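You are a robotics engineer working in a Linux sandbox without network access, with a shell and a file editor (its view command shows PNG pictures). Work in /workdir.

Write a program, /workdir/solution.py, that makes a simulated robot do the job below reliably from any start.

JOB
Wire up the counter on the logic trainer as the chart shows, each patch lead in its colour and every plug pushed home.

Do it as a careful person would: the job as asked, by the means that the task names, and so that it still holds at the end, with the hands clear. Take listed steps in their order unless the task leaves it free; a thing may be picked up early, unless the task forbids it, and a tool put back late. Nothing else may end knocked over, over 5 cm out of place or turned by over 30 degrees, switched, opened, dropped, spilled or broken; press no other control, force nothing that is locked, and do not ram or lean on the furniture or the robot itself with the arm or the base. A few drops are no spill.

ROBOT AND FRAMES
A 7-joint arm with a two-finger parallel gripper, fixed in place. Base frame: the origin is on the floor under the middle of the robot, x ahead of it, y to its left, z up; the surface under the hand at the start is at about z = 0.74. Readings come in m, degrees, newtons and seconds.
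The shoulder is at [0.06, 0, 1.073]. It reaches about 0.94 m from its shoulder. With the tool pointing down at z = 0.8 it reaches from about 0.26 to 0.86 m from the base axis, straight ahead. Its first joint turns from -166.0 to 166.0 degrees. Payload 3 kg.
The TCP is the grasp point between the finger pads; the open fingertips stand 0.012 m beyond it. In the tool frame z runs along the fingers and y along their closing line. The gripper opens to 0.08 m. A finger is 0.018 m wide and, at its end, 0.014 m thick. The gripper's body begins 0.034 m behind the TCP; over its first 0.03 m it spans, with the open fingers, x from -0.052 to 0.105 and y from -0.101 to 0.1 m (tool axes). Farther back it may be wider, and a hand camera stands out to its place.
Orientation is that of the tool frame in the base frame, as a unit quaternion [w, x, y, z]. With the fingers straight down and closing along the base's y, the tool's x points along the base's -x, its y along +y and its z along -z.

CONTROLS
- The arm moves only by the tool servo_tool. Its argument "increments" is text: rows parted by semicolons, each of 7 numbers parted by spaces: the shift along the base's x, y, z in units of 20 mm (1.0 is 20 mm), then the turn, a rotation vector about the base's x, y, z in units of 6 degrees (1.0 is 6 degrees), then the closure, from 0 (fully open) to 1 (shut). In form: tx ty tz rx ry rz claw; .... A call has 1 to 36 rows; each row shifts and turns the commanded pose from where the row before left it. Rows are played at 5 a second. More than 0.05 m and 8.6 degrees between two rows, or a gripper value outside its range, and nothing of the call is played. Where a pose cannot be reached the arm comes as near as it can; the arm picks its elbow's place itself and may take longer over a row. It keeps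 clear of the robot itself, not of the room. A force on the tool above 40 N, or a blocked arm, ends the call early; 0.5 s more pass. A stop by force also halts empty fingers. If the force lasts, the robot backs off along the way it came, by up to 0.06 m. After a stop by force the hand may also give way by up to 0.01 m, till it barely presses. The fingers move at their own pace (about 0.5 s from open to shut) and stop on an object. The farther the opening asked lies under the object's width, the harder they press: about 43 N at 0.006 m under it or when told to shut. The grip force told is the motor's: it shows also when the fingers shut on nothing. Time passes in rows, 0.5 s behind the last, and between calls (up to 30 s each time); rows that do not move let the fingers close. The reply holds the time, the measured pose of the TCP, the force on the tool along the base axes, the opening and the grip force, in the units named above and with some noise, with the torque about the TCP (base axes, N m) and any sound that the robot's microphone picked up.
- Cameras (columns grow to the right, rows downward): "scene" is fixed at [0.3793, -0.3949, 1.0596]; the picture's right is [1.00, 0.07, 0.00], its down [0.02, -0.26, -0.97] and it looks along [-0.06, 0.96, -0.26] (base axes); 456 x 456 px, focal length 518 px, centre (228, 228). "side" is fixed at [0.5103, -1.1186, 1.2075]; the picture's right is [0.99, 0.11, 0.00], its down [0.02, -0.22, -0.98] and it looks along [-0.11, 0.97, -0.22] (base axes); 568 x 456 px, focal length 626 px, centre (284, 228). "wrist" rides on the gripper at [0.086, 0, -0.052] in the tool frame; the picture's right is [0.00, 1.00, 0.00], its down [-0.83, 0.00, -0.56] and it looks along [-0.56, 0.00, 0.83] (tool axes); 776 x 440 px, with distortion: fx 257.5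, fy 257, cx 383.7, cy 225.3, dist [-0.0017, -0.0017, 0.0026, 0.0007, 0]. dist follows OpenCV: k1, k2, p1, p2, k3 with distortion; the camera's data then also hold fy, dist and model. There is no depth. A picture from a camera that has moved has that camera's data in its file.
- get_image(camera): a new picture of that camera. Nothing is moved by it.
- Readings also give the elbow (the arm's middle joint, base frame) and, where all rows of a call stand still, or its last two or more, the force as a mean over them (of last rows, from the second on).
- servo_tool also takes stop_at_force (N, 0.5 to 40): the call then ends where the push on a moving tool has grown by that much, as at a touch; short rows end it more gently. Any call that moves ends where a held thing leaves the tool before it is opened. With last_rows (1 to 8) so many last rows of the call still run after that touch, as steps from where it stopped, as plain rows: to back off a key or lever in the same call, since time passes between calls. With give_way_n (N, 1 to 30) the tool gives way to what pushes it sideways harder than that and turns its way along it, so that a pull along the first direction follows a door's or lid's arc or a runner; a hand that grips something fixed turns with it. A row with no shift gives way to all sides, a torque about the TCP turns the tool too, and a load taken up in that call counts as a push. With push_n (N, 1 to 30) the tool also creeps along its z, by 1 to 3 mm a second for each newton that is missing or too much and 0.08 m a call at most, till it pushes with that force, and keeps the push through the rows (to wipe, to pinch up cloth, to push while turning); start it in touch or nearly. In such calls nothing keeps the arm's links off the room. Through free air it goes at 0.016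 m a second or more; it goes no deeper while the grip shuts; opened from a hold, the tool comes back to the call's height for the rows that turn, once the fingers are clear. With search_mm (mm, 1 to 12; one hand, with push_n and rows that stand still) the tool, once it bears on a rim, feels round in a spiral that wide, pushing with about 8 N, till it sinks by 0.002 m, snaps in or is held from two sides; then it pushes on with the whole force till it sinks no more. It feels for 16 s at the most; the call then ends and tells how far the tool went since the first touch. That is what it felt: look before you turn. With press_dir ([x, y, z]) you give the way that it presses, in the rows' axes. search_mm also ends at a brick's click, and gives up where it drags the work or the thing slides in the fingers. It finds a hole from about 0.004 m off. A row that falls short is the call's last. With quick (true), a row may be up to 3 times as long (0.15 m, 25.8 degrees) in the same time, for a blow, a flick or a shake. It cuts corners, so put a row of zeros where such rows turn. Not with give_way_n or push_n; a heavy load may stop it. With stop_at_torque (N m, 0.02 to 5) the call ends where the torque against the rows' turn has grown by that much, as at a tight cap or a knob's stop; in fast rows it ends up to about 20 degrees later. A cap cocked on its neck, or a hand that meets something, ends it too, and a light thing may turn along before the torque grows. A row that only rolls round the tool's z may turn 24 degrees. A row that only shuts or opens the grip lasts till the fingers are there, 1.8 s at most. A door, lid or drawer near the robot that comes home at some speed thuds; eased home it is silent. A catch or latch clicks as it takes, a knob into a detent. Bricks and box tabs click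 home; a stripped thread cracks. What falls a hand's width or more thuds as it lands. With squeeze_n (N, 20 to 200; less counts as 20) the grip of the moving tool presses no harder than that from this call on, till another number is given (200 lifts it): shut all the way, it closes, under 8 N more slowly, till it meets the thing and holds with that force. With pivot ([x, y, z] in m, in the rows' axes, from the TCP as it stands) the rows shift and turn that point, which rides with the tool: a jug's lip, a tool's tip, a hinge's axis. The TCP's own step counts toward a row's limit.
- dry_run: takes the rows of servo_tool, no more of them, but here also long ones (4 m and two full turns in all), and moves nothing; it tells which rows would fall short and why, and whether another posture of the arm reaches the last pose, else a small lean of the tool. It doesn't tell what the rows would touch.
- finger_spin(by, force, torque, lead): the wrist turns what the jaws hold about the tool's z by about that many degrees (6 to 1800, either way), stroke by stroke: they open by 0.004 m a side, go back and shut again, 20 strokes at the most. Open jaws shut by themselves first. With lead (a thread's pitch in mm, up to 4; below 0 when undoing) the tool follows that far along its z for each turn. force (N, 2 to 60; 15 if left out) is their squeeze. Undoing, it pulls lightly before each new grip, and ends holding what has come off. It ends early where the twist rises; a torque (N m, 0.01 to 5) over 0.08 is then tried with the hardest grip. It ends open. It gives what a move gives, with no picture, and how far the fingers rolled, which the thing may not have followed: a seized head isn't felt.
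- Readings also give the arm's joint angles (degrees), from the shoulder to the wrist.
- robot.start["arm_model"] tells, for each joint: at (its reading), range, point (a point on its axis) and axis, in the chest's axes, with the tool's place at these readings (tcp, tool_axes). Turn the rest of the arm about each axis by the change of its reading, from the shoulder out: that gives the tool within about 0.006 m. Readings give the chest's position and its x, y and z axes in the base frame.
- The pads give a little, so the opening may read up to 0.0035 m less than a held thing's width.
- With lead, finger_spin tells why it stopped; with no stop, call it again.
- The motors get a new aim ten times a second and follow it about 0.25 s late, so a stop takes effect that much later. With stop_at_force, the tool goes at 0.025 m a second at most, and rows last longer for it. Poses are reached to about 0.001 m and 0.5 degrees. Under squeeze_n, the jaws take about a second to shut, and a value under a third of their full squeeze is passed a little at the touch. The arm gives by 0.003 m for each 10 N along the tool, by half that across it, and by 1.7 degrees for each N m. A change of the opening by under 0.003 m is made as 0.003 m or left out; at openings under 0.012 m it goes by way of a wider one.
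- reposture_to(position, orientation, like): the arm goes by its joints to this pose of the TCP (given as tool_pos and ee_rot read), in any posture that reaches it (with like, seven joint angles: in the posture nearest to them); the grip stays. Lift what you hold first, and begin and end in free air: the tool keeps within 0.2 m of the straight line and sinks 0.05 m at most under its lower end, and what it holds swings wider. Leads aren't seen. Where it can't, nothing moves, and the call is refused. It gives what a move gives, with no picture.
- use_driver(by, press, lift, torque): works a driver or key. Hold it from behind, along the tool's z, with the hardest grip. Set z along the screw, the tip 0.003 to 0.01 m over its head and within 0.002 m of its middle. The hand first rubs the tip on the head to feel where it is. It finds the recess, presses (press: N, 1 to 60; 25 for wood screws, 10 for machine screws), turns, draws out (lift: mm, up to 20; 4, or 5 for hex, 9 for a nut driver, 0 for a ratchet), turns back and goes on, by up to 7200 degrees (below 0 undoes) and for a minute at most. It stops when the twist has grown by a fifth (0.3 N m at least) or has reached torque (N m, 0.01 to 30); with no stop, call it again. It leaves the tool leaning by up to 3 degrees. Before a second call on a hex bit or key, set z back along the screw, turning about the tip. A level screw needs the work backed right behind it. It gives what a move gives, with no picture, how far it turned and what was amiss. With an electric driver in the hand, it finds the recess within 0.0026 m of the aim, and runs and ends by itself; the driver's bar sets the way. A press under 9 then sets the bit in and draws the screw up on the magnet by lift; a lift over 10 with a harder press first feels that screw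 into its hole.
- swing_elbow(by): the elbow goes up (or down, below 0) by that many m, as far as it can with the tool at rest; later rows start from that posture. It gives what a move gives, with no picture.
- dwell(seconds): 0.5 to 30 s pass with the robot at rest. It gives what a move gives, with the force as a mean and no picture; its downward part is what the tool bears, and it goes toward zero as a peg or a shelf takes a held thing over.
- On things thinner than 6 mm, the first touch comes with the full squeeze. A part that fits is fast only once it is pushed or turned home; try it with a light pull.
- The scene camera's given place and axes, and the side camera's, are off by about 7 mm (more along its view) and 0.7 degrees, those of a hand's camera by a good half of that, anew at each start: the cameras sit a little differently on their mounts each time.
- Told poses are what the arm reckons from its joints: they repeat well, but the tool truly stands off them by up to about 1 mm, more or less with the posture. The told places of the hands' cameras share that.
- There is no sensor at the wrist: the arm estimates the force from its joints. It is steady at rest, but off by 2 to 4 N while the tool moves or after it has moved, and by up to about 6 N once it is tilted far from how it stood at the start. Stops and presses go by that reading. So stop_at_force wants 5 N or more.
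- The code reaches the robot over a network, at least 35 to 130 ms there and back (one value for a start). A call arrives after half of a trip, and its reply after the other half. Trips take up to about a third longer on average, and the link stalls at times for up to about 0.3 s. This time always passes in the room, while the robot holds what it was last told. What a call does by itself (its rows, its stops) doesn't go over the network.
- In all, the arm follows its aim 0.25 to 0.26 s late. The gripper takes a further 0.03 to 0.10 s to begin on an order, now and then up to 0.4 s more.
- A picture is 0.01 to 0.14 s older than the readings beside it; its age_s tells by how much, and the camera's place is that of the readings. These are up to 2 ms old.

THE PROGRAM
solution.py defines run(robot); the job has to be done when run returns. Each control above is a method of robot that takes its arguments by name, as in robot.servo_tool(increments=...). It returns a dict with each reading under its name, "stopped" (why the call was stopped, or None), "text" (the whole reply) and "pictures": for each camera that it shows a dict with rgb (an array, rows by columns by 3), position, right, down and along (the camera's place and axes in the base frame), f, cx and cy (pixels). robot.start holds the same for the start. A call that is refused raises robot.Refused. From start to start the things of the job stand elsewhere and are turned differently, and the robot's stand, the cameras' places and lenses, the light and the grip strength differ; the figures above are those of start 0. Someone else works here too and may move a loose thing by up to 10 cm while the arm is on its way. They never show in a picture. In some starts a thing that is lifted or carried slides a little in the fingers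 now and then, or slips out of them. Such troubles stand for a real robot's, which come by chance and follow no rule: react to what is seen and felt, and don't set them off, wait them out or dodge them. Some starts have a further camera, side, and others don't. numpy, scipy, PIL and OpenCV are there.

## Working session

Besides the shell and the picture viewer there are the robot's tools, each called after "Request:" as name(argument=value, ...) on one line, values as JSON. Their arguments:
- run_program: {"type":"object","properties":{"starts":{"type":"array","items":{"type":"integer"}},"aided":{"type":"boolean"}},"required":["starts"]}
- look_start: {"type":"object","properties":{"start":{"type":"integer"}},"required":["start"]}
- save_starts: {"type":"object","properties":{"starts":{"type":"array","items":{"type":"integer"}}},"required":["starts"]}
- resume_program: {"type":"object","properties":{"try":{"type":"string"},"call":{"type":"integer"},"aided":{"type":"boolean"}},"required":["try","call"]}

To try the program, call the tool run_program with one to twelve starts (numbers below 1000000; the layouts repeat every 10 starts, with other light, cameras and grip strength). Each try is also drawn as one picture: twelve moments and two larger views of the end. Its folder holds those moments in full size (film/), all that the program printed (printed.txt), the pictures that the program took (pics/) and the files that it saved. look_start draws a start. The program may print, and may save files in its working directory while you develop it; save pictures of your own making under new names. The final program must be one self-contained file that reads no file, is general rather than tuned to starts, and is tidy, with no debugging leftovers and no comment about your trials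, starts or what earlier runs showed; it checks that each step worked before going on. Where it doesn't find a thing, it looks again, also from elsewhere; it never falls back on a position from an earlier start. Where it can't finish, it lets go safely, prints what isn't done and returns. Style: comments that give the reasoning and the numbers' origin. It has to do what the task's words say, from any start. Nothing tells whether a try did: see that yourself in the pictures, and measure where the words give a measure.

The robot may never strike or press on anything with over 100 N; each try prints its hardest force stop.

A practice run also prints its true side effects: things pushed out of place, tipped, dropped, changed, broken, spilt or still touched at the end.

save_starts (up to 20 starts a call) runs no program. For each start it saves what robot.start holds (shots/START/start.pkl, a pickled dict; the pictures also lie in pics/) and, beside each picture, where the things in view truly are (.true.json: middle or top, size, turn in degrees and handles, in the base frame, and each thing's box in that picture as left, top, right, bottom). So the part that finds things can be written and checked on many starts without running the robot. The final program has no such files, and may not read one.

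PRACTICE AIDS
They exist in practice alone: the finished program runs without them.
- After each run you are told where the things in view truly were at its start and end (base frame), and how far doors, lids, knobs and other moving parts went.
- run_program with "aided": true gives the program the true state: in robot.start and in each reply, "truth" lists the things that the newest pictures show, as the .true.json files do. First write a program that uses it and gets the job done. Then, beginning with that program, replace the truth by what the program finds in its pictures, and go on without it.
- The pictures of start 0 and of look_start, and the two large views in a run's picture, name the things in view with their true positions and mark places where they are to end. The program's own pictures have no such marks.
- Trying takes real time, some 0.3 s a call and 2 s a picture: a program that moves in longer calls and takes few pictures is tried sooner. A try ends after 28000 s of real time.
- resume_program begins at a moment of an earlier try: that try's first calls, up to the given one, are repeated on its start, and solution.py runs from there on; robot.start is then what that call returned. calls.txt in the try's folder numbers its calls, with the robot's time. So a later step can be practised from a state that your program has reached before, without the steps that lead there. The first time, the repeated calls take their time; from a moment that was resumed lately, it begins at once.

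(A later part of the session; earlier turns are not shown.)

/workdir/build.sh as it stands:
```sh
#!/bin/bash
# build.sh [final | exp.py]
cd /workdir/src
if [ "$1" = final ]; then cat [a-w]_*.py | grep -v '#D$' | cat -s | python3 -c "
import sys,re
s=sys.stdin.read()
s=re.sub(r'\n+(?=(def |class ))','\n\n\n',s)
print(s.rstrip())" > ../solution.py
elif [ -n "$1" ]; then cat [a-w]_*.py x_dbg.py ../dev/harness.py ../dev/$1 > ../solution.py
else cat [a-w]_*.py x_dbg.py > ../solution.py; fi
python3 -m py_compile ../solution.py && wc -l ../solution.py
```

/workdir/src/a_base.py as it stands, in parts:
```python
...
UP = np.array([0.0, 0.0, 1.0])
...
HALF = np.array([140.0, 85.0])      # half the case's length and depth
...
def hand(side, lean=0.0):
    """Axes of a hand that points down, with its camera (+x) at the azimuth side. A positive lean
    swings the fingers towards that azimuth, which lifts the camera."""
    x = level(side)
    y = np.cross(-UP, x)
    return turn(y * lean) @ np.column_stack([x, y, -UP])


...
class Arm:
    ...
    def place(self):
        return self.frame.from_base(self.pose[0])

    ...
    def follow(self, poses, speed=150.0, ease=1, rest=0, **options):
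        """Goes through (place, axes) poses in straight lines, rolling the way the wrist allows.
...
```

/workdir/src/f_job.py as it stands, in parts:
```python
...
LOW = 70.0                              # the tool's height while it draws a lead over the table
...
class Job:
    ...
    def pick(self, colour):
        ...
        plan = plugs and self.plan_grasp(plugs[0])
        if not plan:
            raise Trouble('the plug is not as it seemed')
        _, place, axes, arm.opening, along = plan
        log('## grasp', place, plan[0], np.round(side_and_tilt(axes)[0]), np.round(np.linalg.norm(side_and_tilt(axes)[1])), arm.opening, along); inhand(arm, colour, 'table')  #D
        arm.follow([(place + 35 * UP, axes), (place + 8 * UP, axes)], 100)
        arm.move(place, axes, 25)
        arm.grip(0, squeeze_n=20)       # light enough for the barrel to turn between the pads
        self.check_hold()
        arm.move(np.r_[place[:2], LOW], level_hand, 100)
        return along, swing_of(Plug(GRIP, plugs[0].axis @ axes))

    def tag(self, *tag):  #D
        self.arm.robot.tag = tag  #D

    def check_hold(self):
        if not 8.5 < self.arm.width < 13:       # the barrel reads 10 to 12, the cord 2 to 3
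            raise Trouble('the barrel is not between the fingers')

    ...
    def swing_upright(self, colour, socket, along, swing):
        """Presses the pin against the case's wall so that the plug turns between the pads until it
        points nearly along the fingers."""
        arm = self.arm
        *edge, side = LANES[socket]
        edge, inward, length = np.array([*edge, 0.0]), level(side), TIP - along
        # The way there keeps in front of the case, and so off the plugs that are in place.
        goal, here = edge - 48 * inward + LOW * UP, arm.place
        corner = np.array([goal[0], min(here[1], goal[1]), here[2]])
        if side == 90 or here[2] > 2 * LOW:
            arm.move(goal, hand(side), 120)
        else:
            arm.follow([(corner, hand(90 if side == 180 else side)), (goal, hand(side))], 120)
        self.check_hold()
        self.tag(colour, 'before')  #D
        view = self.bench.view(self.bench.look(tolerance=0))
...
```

```bash
cd /workdir && python3 - <<'E'
s=open('src/f_job.py').read()
a=s.index("        goal, here = edge - 48"); b=s.index("        self.check_hold()\n        self.tag(colour, 'before')")
s=s[:a]+'''        goal = edge - 48 * inward + LOW * UP
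        corner = [] if side == 90 or arm.place[1] > -HALF[1] else [np.array([goal[0], arm.place[1], LOW])]
        arm.follow([(place, hand(side)) for place in corner + [goal]], 120)
'''+s[b:]
open('src/f_job.py','w').write(s)
E
./build.sh && python3 dev/fake.py && tail -1 /tmp/fk/log.txt
```

```text
961 ../solution.py
## END 12
```

Request:
run_program(starts=[30,31,32,33,34,35,36,37,38,39], aided=true)

```text
start 30: the program ran to its end; ended at 1196 s after 646 calls; force stops 1, the hardest at 40 N; side effects: none; picture: runs/017_start30/film.png
truly, at the start (base frame, m): white patch lead middle [0.444, 0.257, 0.742]; white patch plug middle [0.381, 0.189, 0.746], turned -32.0 degrees; white patch plug middle [0.411, 0.17, 0.746], turned -32.0 degrees; black patch lead middle [0.271, 0.685, 0.742]; black patch plug middle [0.204, 0.625, 0.746], turned -28.0 degrees; black patch plug middle [0.236, 0.608, 0.746], turned -28.0 degrees; red patch lead middle [0.179, 0.688, 0.742]; red patch plug middle [0.089, 0.666, 0.746], turned -65.0 degrees; red patch plug middle [0.104, 0.633, 0.746], turned -65.0 degrees; yellow patch lead middle [0.562, 0.406, 0.742]; yellow patch plug middle [0.486, 0.353, 0.746], turned -45.0 degrees; yellow patch plug middle [0.512, 0.328, 0.746], turned -45.0 degrees; green patch lead middle [0.083, 0.481, 0.742]; green patch plug middle [0.16, 0.429, 0.746], turned 67.0 degrees; green patch plug middle [0.174, 0.462, 0.746], turned 67.0 degrees; blue patch lead middle [0.331, 0.258, 0.742]
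truly, at the end (base frame, m): white patch lead middle [0.334, 0.551, 0.804]; white patch plug middle [0.341, 0.499, 0.785], turned -27.0 degrees; white patch plug middle [0.301, 0.536, 0.785], turned 16.0 degrees; black patch lead middle [0.169, 0.443, 0.775]; black patch plug middle [0.141, 0.328, 0.712], turned -18.0 degrees; black patch plug middle [0.233, 0.463, 0.785], turned 35.0 degrees; red patch lead middle [0.398, 0.398, 0.815]; red patch plug middle [0.401, 0.305, 0.785], turned 108.0 degrees; red patch plug middle [0.373, 0.469, 0.785], turned -35.0 degrees; yellow patch lead middle [0.394, 0.396, 0.806]; yellow patch plug middle [0.35, 0.445, 0.785], turned -169.0 degrees; yellow patch plug middle [0.38, 0.325, 0.785], turned 80.0 degrees; green patch lead middle [0.318, 0.388, 0.794]; green patch plug middle [0.359, 0.345, 0.785], turned 82.0 degrees; green patch plug middle [0.328, 0.421, 0.785], turned -14.0 degrees; blue patch lead middle [0.321, 0.304, 0.785]
blue plug for Q8: no loose plug is found
blue plug for Q8: no loose plug is found
blue plug for Q8: no loose plug is found
Not done: the blue lead from 8 to Q8.
yellow plug for Q2: the plug did not turn upright
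black plug for CLEAR: no loose plug is found
black plug for CLEAR: no loose plug is found
black plug for CLEAR: no loose plug is found
Not done: the black lead from OUT to CLEAR.

start 31: the program ran to its end; ended at 1307 s after 788 calls; force stops 2, the hardest at 40 N; side effects: none; picture: runs/017_start31/film.png
truly, at the start (base frame, m): white patch lead middle [0.509, 0.35, 0.742]; white patch plug middle [0.418, 0.332, 0.746], turned -68.0 degrees; white patch plug middle [0.431, 0.298, 0.746], turned -68.0 degrees; black patch plug middle [0.174, 0.748, 0.746], turned -77.0 degrees; black patch plug middle [0.181, 0.713, 0.746], turned -78.0 degrees; red patch lead middle [0.163, 0.77, 0.742]; red patch plug middle [0.071, 0.759, 0.746], turned -74.0 degrees; red patch plug middle [0.081, 0.724, 0.746], turned -74.0 degrees; yellow patch lead middle [0.557, 0.477, 0.742]; yellow patch plug middle [0.47, 0.445, 0.746], turned -59.0 degrees; yellow patch plug middle [0.488, 0.415, 0.746], turned -59.0 degrees; green patch lead middle [0.09, 0.648, 0.742]; green patch plug middle [0.133, 0.566, 0.746], turned 39.0 degrees; green patch plug middle [0.161, 0.589, 0.746], turned 39.0 degrees; blue patch lead middle [0.321, 0.392, 0.742]; blue patch plug middle [0.288, 0.479, 0.746], turned -148.0 degrees
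truly, at the end (base frame, m): white patch lead middle [0.267, 0.669, 0.792]; white patch plug middle [0.194, 0.652, 0.749], turned -159.0 degrees; white patch plug middle [0.35, 0.683, 0.785], turned 121.0 degrees; black patch lead middle [0.235, 0.667, 0.833]; black patch plug middle [0.237, 0.669, 0.785], turned 29.0 degrees; black patch plug middle [0.298, 0.645, 0.785], turned 10.0 degrees; red patch lead middle [0.382, 0.561, 0.811]; red patch plug middle [0.376, 0.647, 0.785], turned -159.0 degrees; red patch plug middle [0.371, 0.481, 0.785], turned 99.0 degrees; yellow patch lead middle [0.271, 0.446, 0.774]; yellow patch plug middle [0.231, 0.378, 0.655], turned 0.0 degrees; yellow patch plug middle [0.354, 0.504, 0.785], turned 101.0 degrees; green patch lead middle [0.311, 0.582, 0.795]; green patch plug middle [0.338, 0.528, 0.785], turned 70.0 degrees; green patch plug middle [0.322, 0.609, 0.785], turned -51.0 degrees; blue patch lead middle [0.313, 0.605, 0.807]
yellow plug for Q2: no loose plug is found
yellow plug for Q2: no loose plug is found
yellow plug for Q2: no loose plug is found
Not done: the yellow lead from 2 to Q2.
white plug for CLK: the plug does not go home
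white plug for CLK: the plug is not as it seemed
white plug for SLOW: the plug does not go home
white plug for SLOW: the plug lies too near to something
white plug for SLOW: the plug lies too near to something
Not done: the white lead from CLK to SLOW.

start 32: the program ran to its end; ended at 1425 s after 751 calls; force stops 2, the hardest at 42 N; side effects: none; picture: runs/017_start32/film.png
truly, at the start (base frame, m): white patch lead middle [0.595, 0.304, 0.742]; white patch plug middle [0.528, 0.239, 0.746], turned -35.0 degrees; white patch plug middle [0.558, 0.219, 0.746], turned -35.0 degrees; black patch lead middle [0.258, 0.619, 0.743]; black patch plug middle [0.166, 0.605, 0.746], turned -70.0 degrees; black patch plug middle [0.178, 0.571, 0.746], turned -70.0 degrees; red patch lead middle [0.163, 0.761, 0.742]; red patch plug middle [0.091, 0.702, 0.746], turned -39.0 degrees; red patch plug middle [0.119, 0.679, 0.746], turned -39.0 degrees; yellow patch lead middle [0.623, 0.454, 0.742]; yellow patch plug middle [0.571, 0.413, 0.746], turned -48.0 degrees; yellow patch plug middle [0.596, 0.387, 0.746], turned -48.0 degrees; green patch lead middle [0.157, 0.456, 0.742]; green patch plug middle [0.223, 0.39, 0.746], turned 56.0 degrees; green patch plug middle [0.243, 0.42, 0.746], turned 56.0 degrees; blue patch lead middle [0.414, 0.306, 0.742]
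truly, at the end (base frame, m): white patch lead middle [0.345, 0.602, 0.812]; white patch plug middle [0.368, 0.567, 0.786], turned 8.0 degrees; white patch plug middle [0.334, 0.609, 0.786], turned 10.0 degrees; black patch lead middle [0.256, 0.624, 0.743]; black patch plug middle [0.162, 0.617, 0.746], turned -76.0 degrees; black patch plug middle [0.173, 0.593, 0.746], turned -83.0 degrees; red patch lead middle [0.312, 0.323, 0.776]; red patch plug middle [0.405, 0.368, 0.785], turned 79.0 degrees; red patch plug middle [0.236, 0.306, 0.65], turned -113.0 degrees; yellow patch lead middle [0.329, 0.321, 0.762]; yellow patch plug middle [0.387, 0.39, 0.785], turned 73.0 degrees; yellow patch plug middle [0.276, 0.303, 0.648], turned -126.0 degrees; green patch lead middle [0.401, 0.462, 0.832]; green patch plug middle [0.346, 0.491, 0.786], turned -154.0 degrees; green patch plug middle [0.368, 0.412, 0.785], turned -25.0 degrees; blue patch lead middle [0.272, 0.37, 0.773]
green plug for 4: the plug did not turn upright
blue plug for Q8: no loose plug is found
blue plug for Q8: no loose plug is found
blue plug for Q8: no loose plug is found
Not done: the blue lead from 8 to Q8.
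yellow plug for Q2: no loose plug is found
yellow plug for Q2: no loose plug is found
yellow plug for Q2: no loose plug is found
Not done: the yellow lead from 2 to Q2.
red plug for Q1: no loose plug is found
red plug for Q1: no loose plug is found
red plug for Q1: no loose plug is found
Not done: the red lead from 1 to Q1.
white plug for CLK: the plug does not go home
black plug for OUT: the barrel is not between the fingers
black plug for OUT: the barrel is not between the fingers
black plug for OUT: the barrel is not between the fingers
Not done: the black lead from OUT to CLEAR.

start 33: the program ran to its end; ended at 725 s after 444 calls; force stops 0; side effects: none; picture: runs/017_start33/film.png
truly, at the start (base frame, m): white patch lead middle [0.648, 0.438, 0.742]; white patch plug middle [0.555, 0.436, 0.746], turned -78.0 degrees; white patch plug middle [0.563, 0.4, 0.746], turned -78.0 degrees; black patch lead middle [0.226, 0.78, 0.742]; black patch plug middle [0.153, 0.754, 0.746], turned -54.0 degrees; black patch plug middle [0.174, 0.725, 0.746], turned -54.0 degrees; red patch lead middle [0.136, 0.749, 0.742]; red patch plug middle [0.099, 0.699, 0.746], turned -69.0 degrees; red patch plug middle [0.112, 0.666, 0.746], turned -69.0 degrees; yellow patch lead middle [0.509, 0.418, 0.742]; yellow patch plug middle [0.437, 0.374, 0.746], turned -63.0 degrees; yellow patch plug middle [0.453, 0.342, 0.746], turned -63.0 degrees; green patch lead middle [0.02, 0.586, 0.742]; green patch plug middle [0.105, 0.549, 0.746], turned 78.0 degrees; green patch plug middle [0.113, 0.584, 0.746], turned 78.0 degrees; blue patch lead middle [0.257, 0.386, 0.742]
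truly, at the end (base frame, m): white patch lead middle [0.276, 0.711, 0.781]; white patch plug middle [0.176, 0.666, 0.746], turned -49.0 degrees; white patch plug middle [0.298, 0.65, 0.785], turned -28.0 degrees; black patch lead middle [0.238, 0.611, 0.819]; black patch plug middle [0.191, 0.613, 0.785], turned 17.0 degrees; black patch plug middle [0.255, 0.603, 0.785], turned 69.0 degrees; red patch lead middle [0.334, 0.52, 0.81]; red patch plug middle [0.361, 0.457, 0.785], turned 82.0 degrees; red patch plug middle [0.33, 0.557, 0.78], turned -134.0 degrees; yellow patch lead middle [0.244, 0.443, 0.78]; yellow patch plug middle [0.172, 0.361, 0.693], turned -79.0 degrees; yellow patch plug middle [0.339, 0.476, 0.785], turned 100.0 degrees; green patch lead middle [0.288, 0.545, 0.794]; green patch plug middle [0.318, 0.496, 0.785], turned 81.0 degrees; green patch plug middle [0.286, 0.572, 0.785], turned -37.0 degrees; blue patch lead middle [0.217, 0.438, 0.77]
blue plug for Q8: the plug lies too near to something
blue plug for Q8: the plug lies too near to something
blue plug for Q8: the plug lies too near to something
Not done: the blue lead from 8 to Q8.
yellow plug for Q2: the plug lies too near to something
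yellow plug for Q2: the plug lies too near to something
yellow plug for Q2: the plug lies too near to something
Not done: the yellow lead from 2 to Q2.
white plug for SLOW: the plug lies too near to something
white plug for SLOW: the plug lies too near to something
white plug for SLOW: the plug is not as it seemed
Not done: the white lead from CLK to SLOW.
black plug for OUT: the barrel is not between the fingers

start 34: the program ran to its end; ended at 1080 s after 607 calls; force stops 2, the hardest at 41 N; side effects: none; picture: runs/017_start34/film.png
truly, at the start (base frame, m): white patch lead middle [0.509, 0.002, 0.742]; white patch plug middle [0.429, 0.048, 0.746], turned -109.0 degrees; white patch plug middle [0.417, 0.015, 0.746], turned -109.0 degrees; black patch lead middle [0.635, 0.498, 0.742]; black patch plug middle [0.544, 0.516, 0.746], turned -90.0 degrees; black patch plug middle [0.544, 0.48, 0.746], turned -90.0 degrees; red patch lead middle [0.495, 0.57, 0.742]; red patch plug middle [0.404, 0.588, 0.746], turned -90.0 degrees; red patch plug middle [0.404, 0.552, 0.746], turned -90.0 degrees; yellow patch lead middle [0.684, 0.105, 0.742]; yellow patch plug middle [0.59, 0.121, 0.746], turned -72.0 degrees; yellow patch plug middle [0.601, 0.087, 0.746], turned -72.0 degrees; green patch lead middle [0.439, 0.458, 0.742]; green patch plug middle [0.395, 0.376, 0.746], turned -17.0 degrees; green patch plug middle [0.429, 0.365, 0.746], turned -17.0 degrees; blue patch lead middle [0.418, 0.088, 0.742]
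truly, at the end (base frame, m): white patch lead middle [0.526, 0.39, 0.792]; white patch plug middle [0.617, 0.364, 0.785], turned -44.0 degrees; white patch plug middle [0.475, 0.393, 0.753], turned 6.0 degrees; black patch lead middle [0.558, 0.417, 0.821]; black patch plug middle [0.512, 0.406, 0.789], turned 0.0 degrees; black patch plug middle [0.553, 0.357, 0.787], turned 5.0 degrees; red patch lead middle [0.449, 0.212, 0.786]; red patch plug middle [0.335, 0.16, 0.724], turned -66.0 degrees; red patch plug middle [0.539, 0.177, 0.785], turned 44.0 degrees; yellow patch lead middle [0.562, 0.275, 0.818]; yellow patch plug middle [0.59, 0.317, 0.785], turned 105.0 degrees; yellow patch plug middle [0.536, 0.206, 0.785], turned 37.0 degrees; green patch lead middle [0.585, 0.273, 0.798]; green patch plug middle [0.557, 0.313, 0.785], turned -99.0 degrees; green patch plug middle [0.532, 0.234, 0.785], turned 31.0 degrees; blue patch lead middle [0.538, 0.319, 0.799]
green plug for Q4: the barrel is not between the fingers
red plug for Q1: no loose plug is found
red plug for Q1: no loose plug is found
red plug for Q1: no loose plug is found
Not done: the red lead from 1 to Q1.
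white plug for SLOW: the plug did not turn upright
white plug for SLOW: the plug is not as it seemed
white plug for SLOW: the plug is not as it seemed
Not done: the white lead from CLK to SLOW.

start 35: the program ran to its end; ended at 1144 s after 690 calls; force stops 2, the hardest at 40 N; side effects: none; picture: runs/017_start35/film.png
truly, at the start (base frame, m): white patch lead middle [0.397, 0.318, 0.742]; white patch plug middle [0.304, 0.319, 0.746], turned -80.0 degrees; white patch plug middle [0.31, 0.284, 0.746], turned -80.0 degrees; black patch lead middle [0.175, 0.787, 0.749]; black patch plug middle [0.097, 0.771, 0.746], turned -34.0 degrees; black patch plug middle [0.127, 0.75, 0.746], turned -34.0 degrees; red patch lead middle [0.098, 0.724, 0.743]; red patch plug middle [0.019, 0.675, 0.746], turned -46.0 degrees; red patch plug middle [0.044, 0.648, 0.746], turned -46.0 degrees; yellow patch lead middle [0.493, 0.492, 0.742]; yellow patch plug middle [0.4, 0.498, 0.746], turned -83.0 degrees; yellow patch plug middle [0.404, 0.463, 0.746], turned -83.0 degrees; green patch lead middle [0.061, 0.611, 0.742]; green patch plug middle [0.071, 0.519, 0.746], turned 17.0 degrees; green patch plug middle [0.105, 0.53, 0.746], turned 17.0 degrees; blue patch lead middle [0.28, 0.319, 0.742]
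truly, at the end (base frame, m): white patch lead middle [0.187, 0.724, 0.807]; white patch plug middle [0.197, 0.719, 0.785], turned -76.0 degrees; white patch plug middle [0.235, 0.681, 0.785], turned 36.0 degrees; black patch lead middle [0.135, 0.707, 0.8]; black patch plug middle [0.126, 0.649, 0.785], turned 36.0 degrees; black patch plug middle [0.09, 0.671, 0.756], turned 82.0 degrees; red patch lead middle [0.207, 0.453, 0.784]; red patch plug middle [0.289, 0.485, 0.785], turned 109.0 degrees; red patch plug middle [0.108, 0.524, 0.746], turned -146.0 degrees; yellow patch lead middle [0.289, 0.581, 0.816]; yellow patch plug middle [0.243, 0.627, 0.785], turned -134.0 degrees; yellow patch plug middle [0.269, 0.506, 0.785], turned 90.0 degrees; green patch lead middle [0.214, 0.576, 0.795]; green patch plug middle [0.248, 0.526, 0.785], turned 81.0 degrees; green patch plug middle [0.219, 0.603, 0.785], turned -40.0 degrees; blue patch lead middle [0.24, 0.583, 0.824]
red plug for Q1: the plug lies too near to something
red plug for Q1: the plug lies too near to something
red plug for Q1: the plug lies too near to something
Not done: the red lead from 1 to Q1.
white plug for CLK: the plug does not go home
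white plug for CLK: the plug did not turn upright
white plug for SLOW: the plug is not as it seemed
black plug for CLEAR: the plug lies too near to something
black plug for CLEAR: the plug lies too near to something
black plug for CLEAR: the plug lies too near to something
Not done: the black lead from OUT to CLEAR.

start 36: the program ran to its end; ended at 985 s after 553 calls; force stops 2, the hardest at 40 N; side effects: none; picture: runs/017_start36/film.png
truly, at the start (base frame, m): white patch lead middle [0.645, 0.312, 0.742]; white patch plug middle [0.555, 0.29, 0.746], turned -65.0 degrees; white patch plug middle [0.57, 0.257, 0.746], turned -65.0 degrees; black patch lead middle [0.317, 0.753, 0.744]; black patch plug middle [0.245, 0.694, 0.746], turned -40.0 degrees; black patch plug middle [0.273, 0.671, 0.746], turned -40.0 degrees; red patch lead middle [0.246, 0.73, 0.742]; red patch plug middle [0.155, 0.709, 0.746], turned -66.0 degrees; red patch plug middle [0.169, 0.676, 0.746], turned -66.0 degrees; yellow patch lead middle [0.599, 0.437, 0.742]; yellow patch plug middle [0.514, 0.398, 0.746], turned -54.0 degrees; yellow patch plug middle [0.535, 0.369, 0.746], turned -54.0 degrees; green patch lead middle [0.145, 0.581, 0.742]; green patch plug middle [0.212, 0.517, 0.746], turned 57.0 degrees; green patch plug middle [0.231, 0.547, 0.746], turned 57.0 degrees; blue patch lead middle [0.31, 0.356, 0.742]
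truly, at the end (base frame, m): white patch lead middle [0.415, 0.666, 0.808]; white patch plug middle [0.41, 0.622, 0.785], turned -34.0 degrees; white patch plug middle [0.376, 0.664, 0.785], turned 98.0 degrees; black patch lead middle [0.328, 0.635, 0.823]; black patch plug middle [0.298, 0.601, 0.785], turned 31.0 degrees; black patch plug middle [0.36, 0.581, 0.785], turned 14.0 degrees; red patch lead middle [0.445, 0.529, 0.816]; red patch plug middle [0.442, 0.421, 0.785], turned 97.0 degrees; red patch plug middle [0.437, 0.587, 0.785], turned -45.0 degrees; yellow patch lead middle [0.447, 0.52, 0.804]; yellow patch plug middle [0.411, 0.567, 0.785], turned -112.0 degrees; yellow patch plug middle [0.424, 0.444, 0.785], turned 92.0 degrees; green patch lead middle [0.38, 0.517, 0.797]; green patch plug middle [0.406, 0.466, 0.785], turned 87.0 degrees; green patch plug middle [0.386, 0.546, 0.785], turned -44.0 degrees; blue patch lead middle [0.306, 0.42, 0.777]
blue plug for Q8: the plug lies too near to something
blue plug for Q8: no loose plug is found
blue plug for Q8: no loose plug is found
Not done: the blue lead from 8 to Q8.

start 37: the program ran to its end; ended at 1122 s after 677 calls; force stops 1, the hardest at 40 N; side effects: none; picture: runs/017_start37/film.png
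truly, at the start (base frame, m): white patch lead middle [0.537, 0.262, 0.742]; white patch plug middle [0.445, 0.253, 0.746], turned -73.0 degrees; white patch plug middle [0.455, 0.219, 0.746], turned -73.0 degrees; black patch lead middle [0.124, 0.663, 0.742]; black patch plug middle [0.085, 0.578, 0.746], turned -14.0 degrees; black patch plug middle [0.12, 0.57, 0.746], turned -14.0 degrees; red patch lead middle [0.207, 0.811, 0.742]; red patch plug middle [0.117, 0.786, 0.746], turned -64.0 degrees; red patch plug middle [0.133, 0.754, 0.746], turned -64.0 degrees; yellow patch lead middle [0.461, 0.337, 0.742]; yellow patch plug middle [0.377, 0.298, 0.746], turned -54.0 degrees; yellow patch plug middle [0.398, 0.269, 0.746], turned -54.0 degrees; green patch lead middle [0.08, 0.495, 0.742]; green patch plug middle [0.161, 0.449, 0.746], turned 71.0 degrees; green patch plug middle [0.172, 0.483, 0.746], turned 71.0 degrees; blue patch lead middle [0.344, 0.306, 0.742]
truly, at the end (base frame, m): white patch lead middle [0.294, 0.613, 0.832]; white patch plug middle [0.278, 0.622, 0.785], turned 61.0 degrees; white patch plug middle [0.318, 0.586, 0.785], turned -6.0 degrees; black patch lead middle [0.122, 0.663, 0.742]; black patch plug middle [0.086, 0.579, 0.746], turned -13.0 degrees; black patch plug middle [0.104, 0.573, 0.746], turned -22.0 degrees; red patch lead middle [0.292, 0.345, 0.79]; red patch plug middle [0.247, 0.227, 0.723], turned -17.0 degrees; red patch plug middle [0.382, 0.393, 0.785], turned 101.0 degrees; yellow patch lead middle [0.324, 0.494, 0.812]; yellow patch plug middle [0.361, 0.413, 0.785], turned 85.0 degrees; yellow patch plug middle [0.329, 0.532, 0.785], turned 10.0 degrees; green patch lead middle [0.292, 0.476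, 0.801]; green patch plug middle [0.339, 0.432, 0.785], turned 76.0 degrees; green patch plug middle [0.307, 0.507, 0.785], turned -38.0 degrees; blue patch lead middle [0.343, 0.305, 0.742]
green plug for 4: the plug is not as it seemed
blue plug for 8: the plug lies too near to something
blue plug for 8: the plug lies too near to something
blue plug for 8: the plug lies too near to something
Not done: the blue lead from 8 to Q8.
yellow plug for Q2: the hand met something at the wall
yellow plug for Q2: the plug is not as it seemed
red plug for Q1: no loose plug is found
red plug for Q1: no loose plug is found
red plug for Q1: no loose plug is found
Not done: the red lead from 1 to Q1.
white plug for CLK: the plug does not go home
white plug for CLK: the plug does not go home
black plug for OUT: the barrel is not between the fingers
black plug for OUT: the barrel is not between the fingers
black plug for OUT: the barrel is not between the fingers
Not done: the black lead from OUT to CLEAR.

start 38: the program ran to its end; ended at 1057 s after 628 calls; force stops 0; side effects: none; picture: runs/017_start38/film.png
truly, at the start (base frame, m): white patch lead middle [0.477, 0.359, 0.743]; white patch plug middle [0.405, 0.3, 0.746], turned -39.0 degrees; white patch plug middle [0.434, 0.277, 0.746], turned -39.0 degrees; black patch lead middle [0.199, 0.757, 0.742]; black patch plug middle [0.129, 0.706, 0.746], turned -36.0 degrees; black patch plug middle [0.158, 0.685, 0.746], turned -36.0 degrees; red patch lead middle [0.112, 0.702, 0.742]; red patch plug middle [0.065, 0.635, 0.746], turned -45.0 degrees; red patch plug middle [0.09, 0.61, 0.746], turned -45.0 degrees; yellow patch lead middle [0.497, 0.496, 0.742]; yellow patch plug middle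 [0.436, 0.424, 0.746], turned -21.0 degrees; yellow patch plug middle [0.469, 0.411, 0.746], turned -21.0 degrees; green patch lead middle [0.025, 0.541, 0.742]; green patch plug middle [0.112, 0.507, 0.746], turned 80.0 degrees; green patch plug middle [0.118, 0.543, 0.746], turned 80.0 degrees; blue patch lead middle [0.366, 0.324, 0.742]
truly, at the end (base frame, m): white patch lead middle [0.199, 0.634, 0.792]; white patch plug middle [0.281, 0.629, 0.785], turned -18.0 degrees; white patch plug middle [0.122, 0.574, 0.746], turned 20.0 degrees; black patch lead middle [0.169, 0.608, 0.818]; black patch plug middle [0.171, 0.601, 0.785], turned 33.0 degrees; black patch plug middle [0.234, 0.586, 0.785], turned 86.0 degrees; red patch lead middle [0.345, 0.523, 0.811]; red patch plug middle [0.327, 0.431, 0.785], turned 96.0 degrees; red patch plug middle [0.334, 0.566, 0.783], turned -118.0 degrees; yellow patch lead middle [0.313, 0.528, 0.814]; yellow patch plug middle [0.307, 0.452, 0.785], turned 101.0 degrees; yellow patch plug middle [0.286, 0.574, 0.785], turned 95.0 degrees; green patch lead middle [0.264, 0.522, 0.804]; green patch plug middle [0.288, 0.474, 0.785], turned 74.0 degrees; green patch plug middle [0.262, 0.552, 0.785], turned -153.0 degrees; blue patch lead middle [0.189, 0.461, 0.773]
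green plug for Q4: the plug does not go home
blue plug for Q8: the plug is not as it seemed
blue plug for Q8: the plug lies too near to something
blue plug for Q8: the plug is not as it seemed
Not done: the blue lead from 8 to Q8.
white plug for SLOW: the plug did not turn upright
white plug for SLOW: the plug lies too near to something
white plug for SLOW: the plug lies too near to something
Not done: the white lead from CLK to SLOW.

start 39: the program ran to its end; ended at 1126 s after 655 calls; force stops 0; side effects: lt white a on the floor; lt white b on the floor; picture: runs/017_start39/film.png
truly, at the start (base frame, m): white patch lead middle [0.623, 0.265, 0.742]; white patch plug middle [0.53, 0.259, 0.746], turned -75.0 degrees; white patch plug middle [0.54, 0.224, 0.746], turned -75.0 degrees; black patch lead middle [0.271, 0.713, 0.742]; black patch plug middle [0.203, 0.649, 0.746], turned -36.0 degrees; black patch plug middle [0.232, 0.628, 0.746], turned -36.0 degrees; red patch lead middle [0.15, 0.656, 0.742]; red patch plug middle [0.059, 0.634, 0.746], turned -65.0 degrees; red patch plug middle [0.075, 0.601, 0.746], turned -65.0 degrees; yellow patch lead middle [0.573, 0.425, 0.742]; yellow patch plug middle [0.506, 0.371, 0.746], turned -31.0 degrees; yellow patch plug middle [0.537, 0.353, 0.746], turned -31.0 degrees; green patch lead middle [0.136, 0.491, 0.742]; green patch plug middle [0.213, 0.44, 0.746], turned 68.0 degrees; green patch plug middle [0.227, 0.473, 0.746], turned 68.0 degrees; blue patch lead middle [0.358, 0.301, 0.742]
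truly, at the end (base frame, m): white patch lead middle [0.168, 0.415, 0.006]; white patch plug middle [0.271, 0.498, 0.006], turned 139.0 degrees; white patch plug middle [0.092, 0.475, 0.009], turned 177.0 degrees; black patch lead middle [0.294, 0.6, 0.821]; black patch plug middle [0.262, 0.564, 0.785], turned 9.0 degrees; black patch plug middle [0.324, 0.546, 0.785], turned 15.0 degrees; red patch lead middle [0.355, 0.436, 0.811]; red patch plug middle [0.41, 0.387, 0.785], turned 99.0 degrees; red patch plug middle [0.328, 0.418, 0.747], turned -105.0 degrees; yellow patch lead middle [0.307, 0.357, 0.777]; yellow patch plug middle [0.27, 0.28, 0.667], turned 19.0 degrees; yellow patch plug middle [0.392, 0.409, 0.785], turned 103.0 degrees; green patch lead middle [0.338, 0.481, 0.796]; green patch plug middle [0.373, 0.431, 0.785], turned 90.0 degrees; green patch plug middle [0.351, 0.511, 0.785], turned -22.0 degrees; blue patch lead middle [0.365, 0.511, 0.82]
yellow plug for Q2: no loose plug is found
yellow plug for Q2: no loose plug is found
yellow plug for Q2: no loose plug is found
Not done: the yellow lead from 2 to Q2.
red plug for Q1: the plug does not go home
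red plug for Q1: the plug lies too near to something
red plug for Q1: the plug lies too near to something
Not done: the red lead from 1 to Q1.
white plug for CLK: the plug did not turn upright
white plug for CLK: the plug is not as it seemed
white plug for CLK: the plug is not as it seemed
Not done: the white lead from CLK to SLOW.
```

```bash
cd /workdir; ls; wc -l src/*.py; cat build.sh; cat src/a_base.py
```

```text
__pycache__
build.sh
dev
pics
runs
shots
solution.py
src
start0
view
  283 src/a_base.py
   30 src/b_cal.py
   34 src/c_see.py
  171 src/d_fit.py
  111 src/e_bench.py
  295 src/f_job.py
   37 src/x_dbg.py
  961 total
#!/bin/bash
# build.sh [final | exp.py]
cd /workdir/src
if [ "$1" = final ]; then cat [a-w]_*.py | grep -v '#D$' | cat -s | python3 -c "
import sys,re
s=sys.stdin.read()
s=re.sub(r'\n+(?=(def |class ))','\n\n\n',s)
print(s.rstrip())" > ../solution.py
elif [ -n "$1" ]; then cat [a-w]_*.py x_dbg.py ../dev/harness.py ../dev/$1 > ../solution.py
else cat [a-w]_*.py x_dbg.py > ../solution.py; fi
python3 -m py_compile ../solution.py && wc -l ../solution.py
import itertools

import cv2
import numpy as np
from scipy.optimize import least_squares
from scipy.spatial.transform import Rotation
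from scipy.stats import theilslopes

# Lengths are in mm and angles in degrees. Once the trainer is found, all places are in its frame:
# origin in the middle of the panel, x to the right, y towards the chart, z up from the panel's face.
UP = np.array([0.0, 0.0, 1.0])

# The trainer, measured in calibrated pictures of its panel.
SOCKETS = {'SLOW': (-112, 45), 'FAST': (-112, 12), 'OUT': (-112, -55), 'CLK': (-58, 45),
           'CLEAR': (-58, -19), 'CARRY': (-58, -55), 'Q1': (-14, 45), 'Q2': (-14, 12),
           'Q4': (-14, -21), 'Q8': (-14, -55), '8': (32, -55), '4': (61, -55), '2': (90, -55),
           '1': (119, -55)}
SOCKETS = {name: np.array([x, y, 0.0]) for name, (x, y) in SOCKETS.items()}
BUTTON = np.array([-112.0, -35.0, 0.0])
HALF = np.array([140.0, 85.0])      # half the case's length and depth
TABLE = -34.0                       # the table top lies the case's height under the panel
SHOULDER = np.array([60.0, 0.0, 0.0])   # foot of the first joint's axis, base frame


class Trouble(Exception):
    """A step did not work; the caller looks again and starts the step over."""


def unit(v):
    return v / np.maximum(np.linalg.norm(v, axis=-1, keepdims=True), 1e-9)


def azimuth(v):
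    return np.degrees(np.arctan2(v[1], v[0]))


def wrap(angle):
    return (angle + 180) % 360 - 180


def level(angle):
    """The level unit vector of that azimuth."""
    return np.array([np.cos(np.radians(angle)), np.sin(np.radians(angle)), 0.0])


def turn(vector):
    """The rotation matrix of a rotation vector in degrees."""
    return Rotation.from_rotvec(vector, degrees=True).as_matrix()


def hand(side, lean=0.0):
    """Axes of a hand that points down, with its camera (+x) at the azimuth side. A positive lean
    swings the fingers towards that azimuth, which lifts the camera."""
    x = level(side)
    y = np.cross(-UP, x)
    return turn(y * lean) @ np.column_stack([x, y, -UP])


def side_and_tilt(axes):
    """Splits the hand's axes into the azimuth of its camera and a tilt (a rotation vector)."""
    pivot = np.cross(-UP, axes[:, 2])
    tilt = unit(pivot) * np.degrees(np.arctan2(np.linalg.norm(pivot), -axes[2, 2]))
    return azimuth(turn(-tilt) @ axes[:, 0]), tilt


class Frame:
    """A level frame, given by its origin and its yaw in the base frame."""

    def __init__(self, origin=(0, 0, 0), yaw=0.0):
        self.origin, self.yaw, self.axes = np.array(origin, float), yaw, turn(UP * yaw)

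    def to_base(self, points):
        return self.origin + points @ self.axes.T

    def from_base(self, points):
        return (points - self.origin) @ self.axes


class Arm:
    """Moves the tool, and tells its readings, in a frame of choice."""

    def __init__(self, robot):
        self.robot, self.frame = robot, Frame()
        self.opening, self.heard = 80.0, ''
        self.note(robot.start)
        camera = View(robot.start['pictures']['wrist'])
        self.camera = ((camera.place - self.place) @ self.axes, camera.axes @ self.axes)    # in the tool's frame

    def note(self, reading):
        w, x, y, z = reading['ee_rot']
        self.reading = reading
        self.pose = (np.array(reading['tool_pos']) * 1000, Rotation.from_quat([x, y, z, w]).as_matrix())
        self.heard += str(reading.get('heard') or '')

    def picture(self):
        """A new wrist picture. The arm settles by a millimetre after a call, so its pose is taken
        anew from the camera's."""
        picture = self.robot.get_image(camera='wrist')['pictures']['wrist']
        camera = View(picture)
        axes = camera.axes.T @ self.camera[1]
        self.pose = (camera.place - axes @ self.camera[0], axes)
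        return picture

    @property
    def place(self):
        return self.frame.from_base(self.pose[0])

    @property
    def axes(self):
        return self.frame.axes.T @ self.pose[1]

    @property
    def force(self):
        return np.array(self.reading['ft_force']) @ self.frame.axes

    @property
    def width(self):
        return self.reading['width'] * 1000

    def bearing(self, place):
        """Azimuth of a place as seen from the shoulder, base frame."""
        return azimuth(self.frame.to_base(place) - SHOULDER)

    def wrist_angle(self, place, side, near=-45.0):
        """The last joint's angle with the elbow straight up. Its range is -209..119, so of the
        equal angles the one nearest to -45 is best; the elbow's swing bridges the 32 degree gap."""
        return near + wrap(self.bearing(place) - (side + self.frame.yaw + 180) - near)

    def play(self, steps, **options):
        """Plays (shift, rotation vector) steps; tells whether they all ran."""
        rows = [' '.join(f'{v:.4f}' for v in (*(self.frame.axes @ shift / 20),
                                              *(self.frame.axes @ spin / 6), 1 - self.opening / 80))
                for shift, spin in steps]
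        for first in range(0, len(rows), 36):
            self.note(self.robot.servo_tool(increments=';'.join(rows[first:first + 36]), **options))
            if self.reading['stopped']:
                return False
        return True

    def follow(self, poses, speed=150.0, ease=1, rest=0, **options):
        """Goes through (place, axes) poses in straight lines, rolling the way the wrist allows.
        Each shift is spread over ease rows, and rest rows of standing still come last."""
        place, axes = self.place, self.axes
        side, tilt = side_and_tilt(axes)
        wrist = self.wrist_angle(place, side, self.reading['joint angles'][6])
        shifts, spins = [], []
        for goal, goal_axes in poses:
            goal_side, goal_tilt = side_and_tilt(goal_axes)
            small = abs(wrap(goal_side - side)) < 20
            goal_wrist = self.wrist_angle(goal, goal_side, wrist if small else -45.0)
            roll = wrap(self.bearing(goal) - self.bearing(place)) - (goal_wrist - wrist)
            # A row lasts 0.2 s and may turn by 8.6 degrees.
            count = int(max(np.linalg.norm(goal - place) / (0.2 * speed),
                            np.hypot(roll, np.linalg.norm(goal_tilt - tilt)) / 8)) + 1
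            for share in np.arange(1, count + 1) / count:
                then = turn(tilt + (goal_tilt - tilt) * share) @ hand(side + roll * share)
                shifts.append((goal - place) / count)
                spins.append(Rotation.from_matrix(then @ axes.T).as_rotvec(degrees=True))
                axes = then
            place, side, tilt, wrist = goal, goal_side, goal_tilt, goal_wrist
        shifts = np.transpose([np.convolve(column, [1 / ease] * ease + [0] * rest) for column in np.transpose(shifts)])
        return self.play(itertools.zip_longest(shifts, spins, fillvalue=np.zeros(3)), **options)

    def move(self, place, axes=None, speed=150.0, **options):
        return self.follow([(np.array(place, float), self.axes if axes is None else axes)], speed, **options)

    def shift(self, by, speed=100.0, **options):
        """Shifts the commanded pose, which under a load lies ahead of the measured one."""
        count = int(np.linalg.norm(by) / (0.2 * speed)) + 1
        return self.play([(np.array(by) / count, np.zeros(3))] * count, **options)

    def grip(self, opening, **options):
        self.opening = opening
        self.shift(np.zeros(3), **options)

    def reposture(self, place, axes):
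        """Goes to a pose with the elbow straight up; rolling the tool in rows lets it wander."""
        x, y, z, w = Rotation.from_matrix(self.frame.axes @ axes).as_quat()
        like = [self.bearing(place), 10, 0, 120, 0, 50, self.wrist_angle(place, side_and_tilt(axes)[0])]
        try:
            self.note(self.robot.reposture_to(position=(self.frame.to_base(place) / 1000).tolist(),
                                              orientation=[w, x, y, z], like=[float(a) for a in like]))
        except self.robot.Refused:
            self.move(place, axes)


class View:
    """A picture with its camera's pose in a frame. The mount is the camera's error on the hand:
    a shift and a rotation vector in the camera's own axes."""

    def __init__(self, picture, frame=Frame(), mount=np.zeros(6)):
        self.picture, self.rgb = picture, picture['rgb']
        left, _, right = np.linalg.svd([picture['right'], picture['down'], picture['along']])
        told = left @ right
        self.place = frame.from_base(np.array(picture['position']) * 1000 + mount[:3] @ told)
        self.axes = turn(mount[3:]) @ told @ frame.axes
        self.focal = np.array([picture['f'], picture.get('fy', picture['f'])])
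        self.centre = np.array([picture['cx'], picture['cy']])
        self.dist = np.array(picture.get('dist', np.zeros(5)), float)

    def project(self, points):
        seen = (points - self.place) @ self.axes.T
        flat = np.clip(seen[..., :2] / np.maximum(seen[..., 2:], 1e-3), -3, 3)
        x, y = flat[..., 0], flat[..., 1]
        k1, k2, p1, p2, _ = self.dist
        r2 = x * x + y * y
        gain = 1 + k1 * r2 + k2 * r2 * r2
        return np.stack([x * gain + 2 * p1 * x * y + p2 * (r2 + 2 * x * x),
                         y * gain + 2 * p2 * x * y + p1 * (r2 + 2 * y * y)], -1) * self.focal + self.centre

    def sample(self, image, points):
        """The image's values at a (rows, columns, 3) array of points; zero outside the picture."""
        return cv2.remap(image, self.project(points).astype(np.float32), None, cv2.INTER_LINEAR)


def grid(middle, count, step):
    """Level square grid of points, count steps to each side; x runs along the rows."""
    ticks = np.arange(-count, count + 1) * step
    return middle + np.stack([*np.meshgrid(ticks, ticks), np.zeros((len(ticks), len(ticks)))], -1)


def ring_scores(view, middle, count, step):
    """How well a socket's printed ring (6.2 mm in radius) fits at each point of a level grid."""
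    margin = int(9 / step)
    radius = np.linalg.norm(grid(np.zeros(3), margin, step), axis=-1)
    ring = -np.exp(-((radius - 6.2) / 1.2) ** 2).astype(np.float32)
    mask = ((radius > 3.6) & (radius < 8.8)).astype(np.float32)
    plan = view.sample(view.rgb.mean(2, dtype=np.float32), grid(middle, count + margin, step))
    scores = cv2.matchTemplate(plan, ring, cv2.TM_CCOEFF_NORMED, mask=mask)
    return np.where(np.abs(scores) <= 1, scores, 0)


def locate_ring(view, near, reach):
    """The middle of the socket ring within reach of a place, or None."""
    step = 0.25
    count = int(reach / step)
    scores = ring_scores(view, near, count, step)
    row, column = np.unravel_index(scores.argmax(), scores.shape)
    if scores[row, column] < 0.7 or not (0 < row < 2 * count and 0 < column < 2 * count):
        return None
    peak = [(a - c) / (2 * (a + c - 2 * b) - 1e-9) for a, b, c in
            (scores[row, column - 1:column + 2], scores[row - 1:row + 2, column])]
    return near + step * np.array([column - count + peak[0], row - count + peak[1], 0])


def spot_trainer(view, height):
    """Searches a picture for the pattern of the sockets; gives its mean fit and the panel's frame."""
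    middle = np.r_[view.place[:2] + view.axes[2, :2] * 250, height]
    reach, rim = 400, 135          # mm searched to each side; the farthest socket from the middle
    scores = cv2.dilate(np.maximum(ring_scores(view, middle, reach + rim, 1.0), 0) ** 2, np.ones((5, 5)))
    size = 2 * reach + 1
    pattern = np.array(list(SOCKETS.values()))
    best = (0.0, Frame())
    for yaw in np.arange(0, 360, 1.5):
        corners = np.round(pattern @ turn(UP * yaw).T).astype(int)[:, :2] + rim
        total = sum(scores[y:y + size, x:x + size] for x, y in corners)
        row, column = np.unravel_index(total.argmax(), total.shape)
        if total[row, column] / len(pattern) > best[0]:
            best = (total[row, column] / len(pattern), Frame(middle + [column - reach, row - reach, 0], wrap(yaw)))
    return best


def adjust(pictures, frame, mount, reaches):
    """Fits the panel's frame and the camera's mount to the socket rings in the pictures."""
    for reach in reaches:
        sightings = []
        for picture in pictures:
            view = View(picture, frame, mount)
            pairs = [(socket, locate_ring(view, socket, reach)) for socket in SOCKETS.values()]
            pairs = np.array([pair for pair in pairs if pair[1] is not None])
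            if len(pairs):
                sightings.append((picture, pairs[:, 0], view.project(pairs[:, 1])))
        if sum(len(sockets) for _, sockets, _ in sightings) < 5 * len(pictures):
            raise Trouble('too few sockets are seen')

        def errors(x):
            # The weak pull on the mount keeps it sane while there are few views.
            return np.concatenate([(View(picture, Frame(x[:3], x[3]), x[4:]).project(sockets) - pixels).ravel()
                                   for picture, sockets, pixels in sightings] + [x[4:] * [.1, .1, .1, .5, .5, .5]])

        x = least_squares(errors, np.r_[frame.origin, frame.yaw, mount], loss='soft_l1', f_scale=0.5).x
        frame, mount = Frame(x[:3], x[3]), x[4:]
    return frame, mount
```

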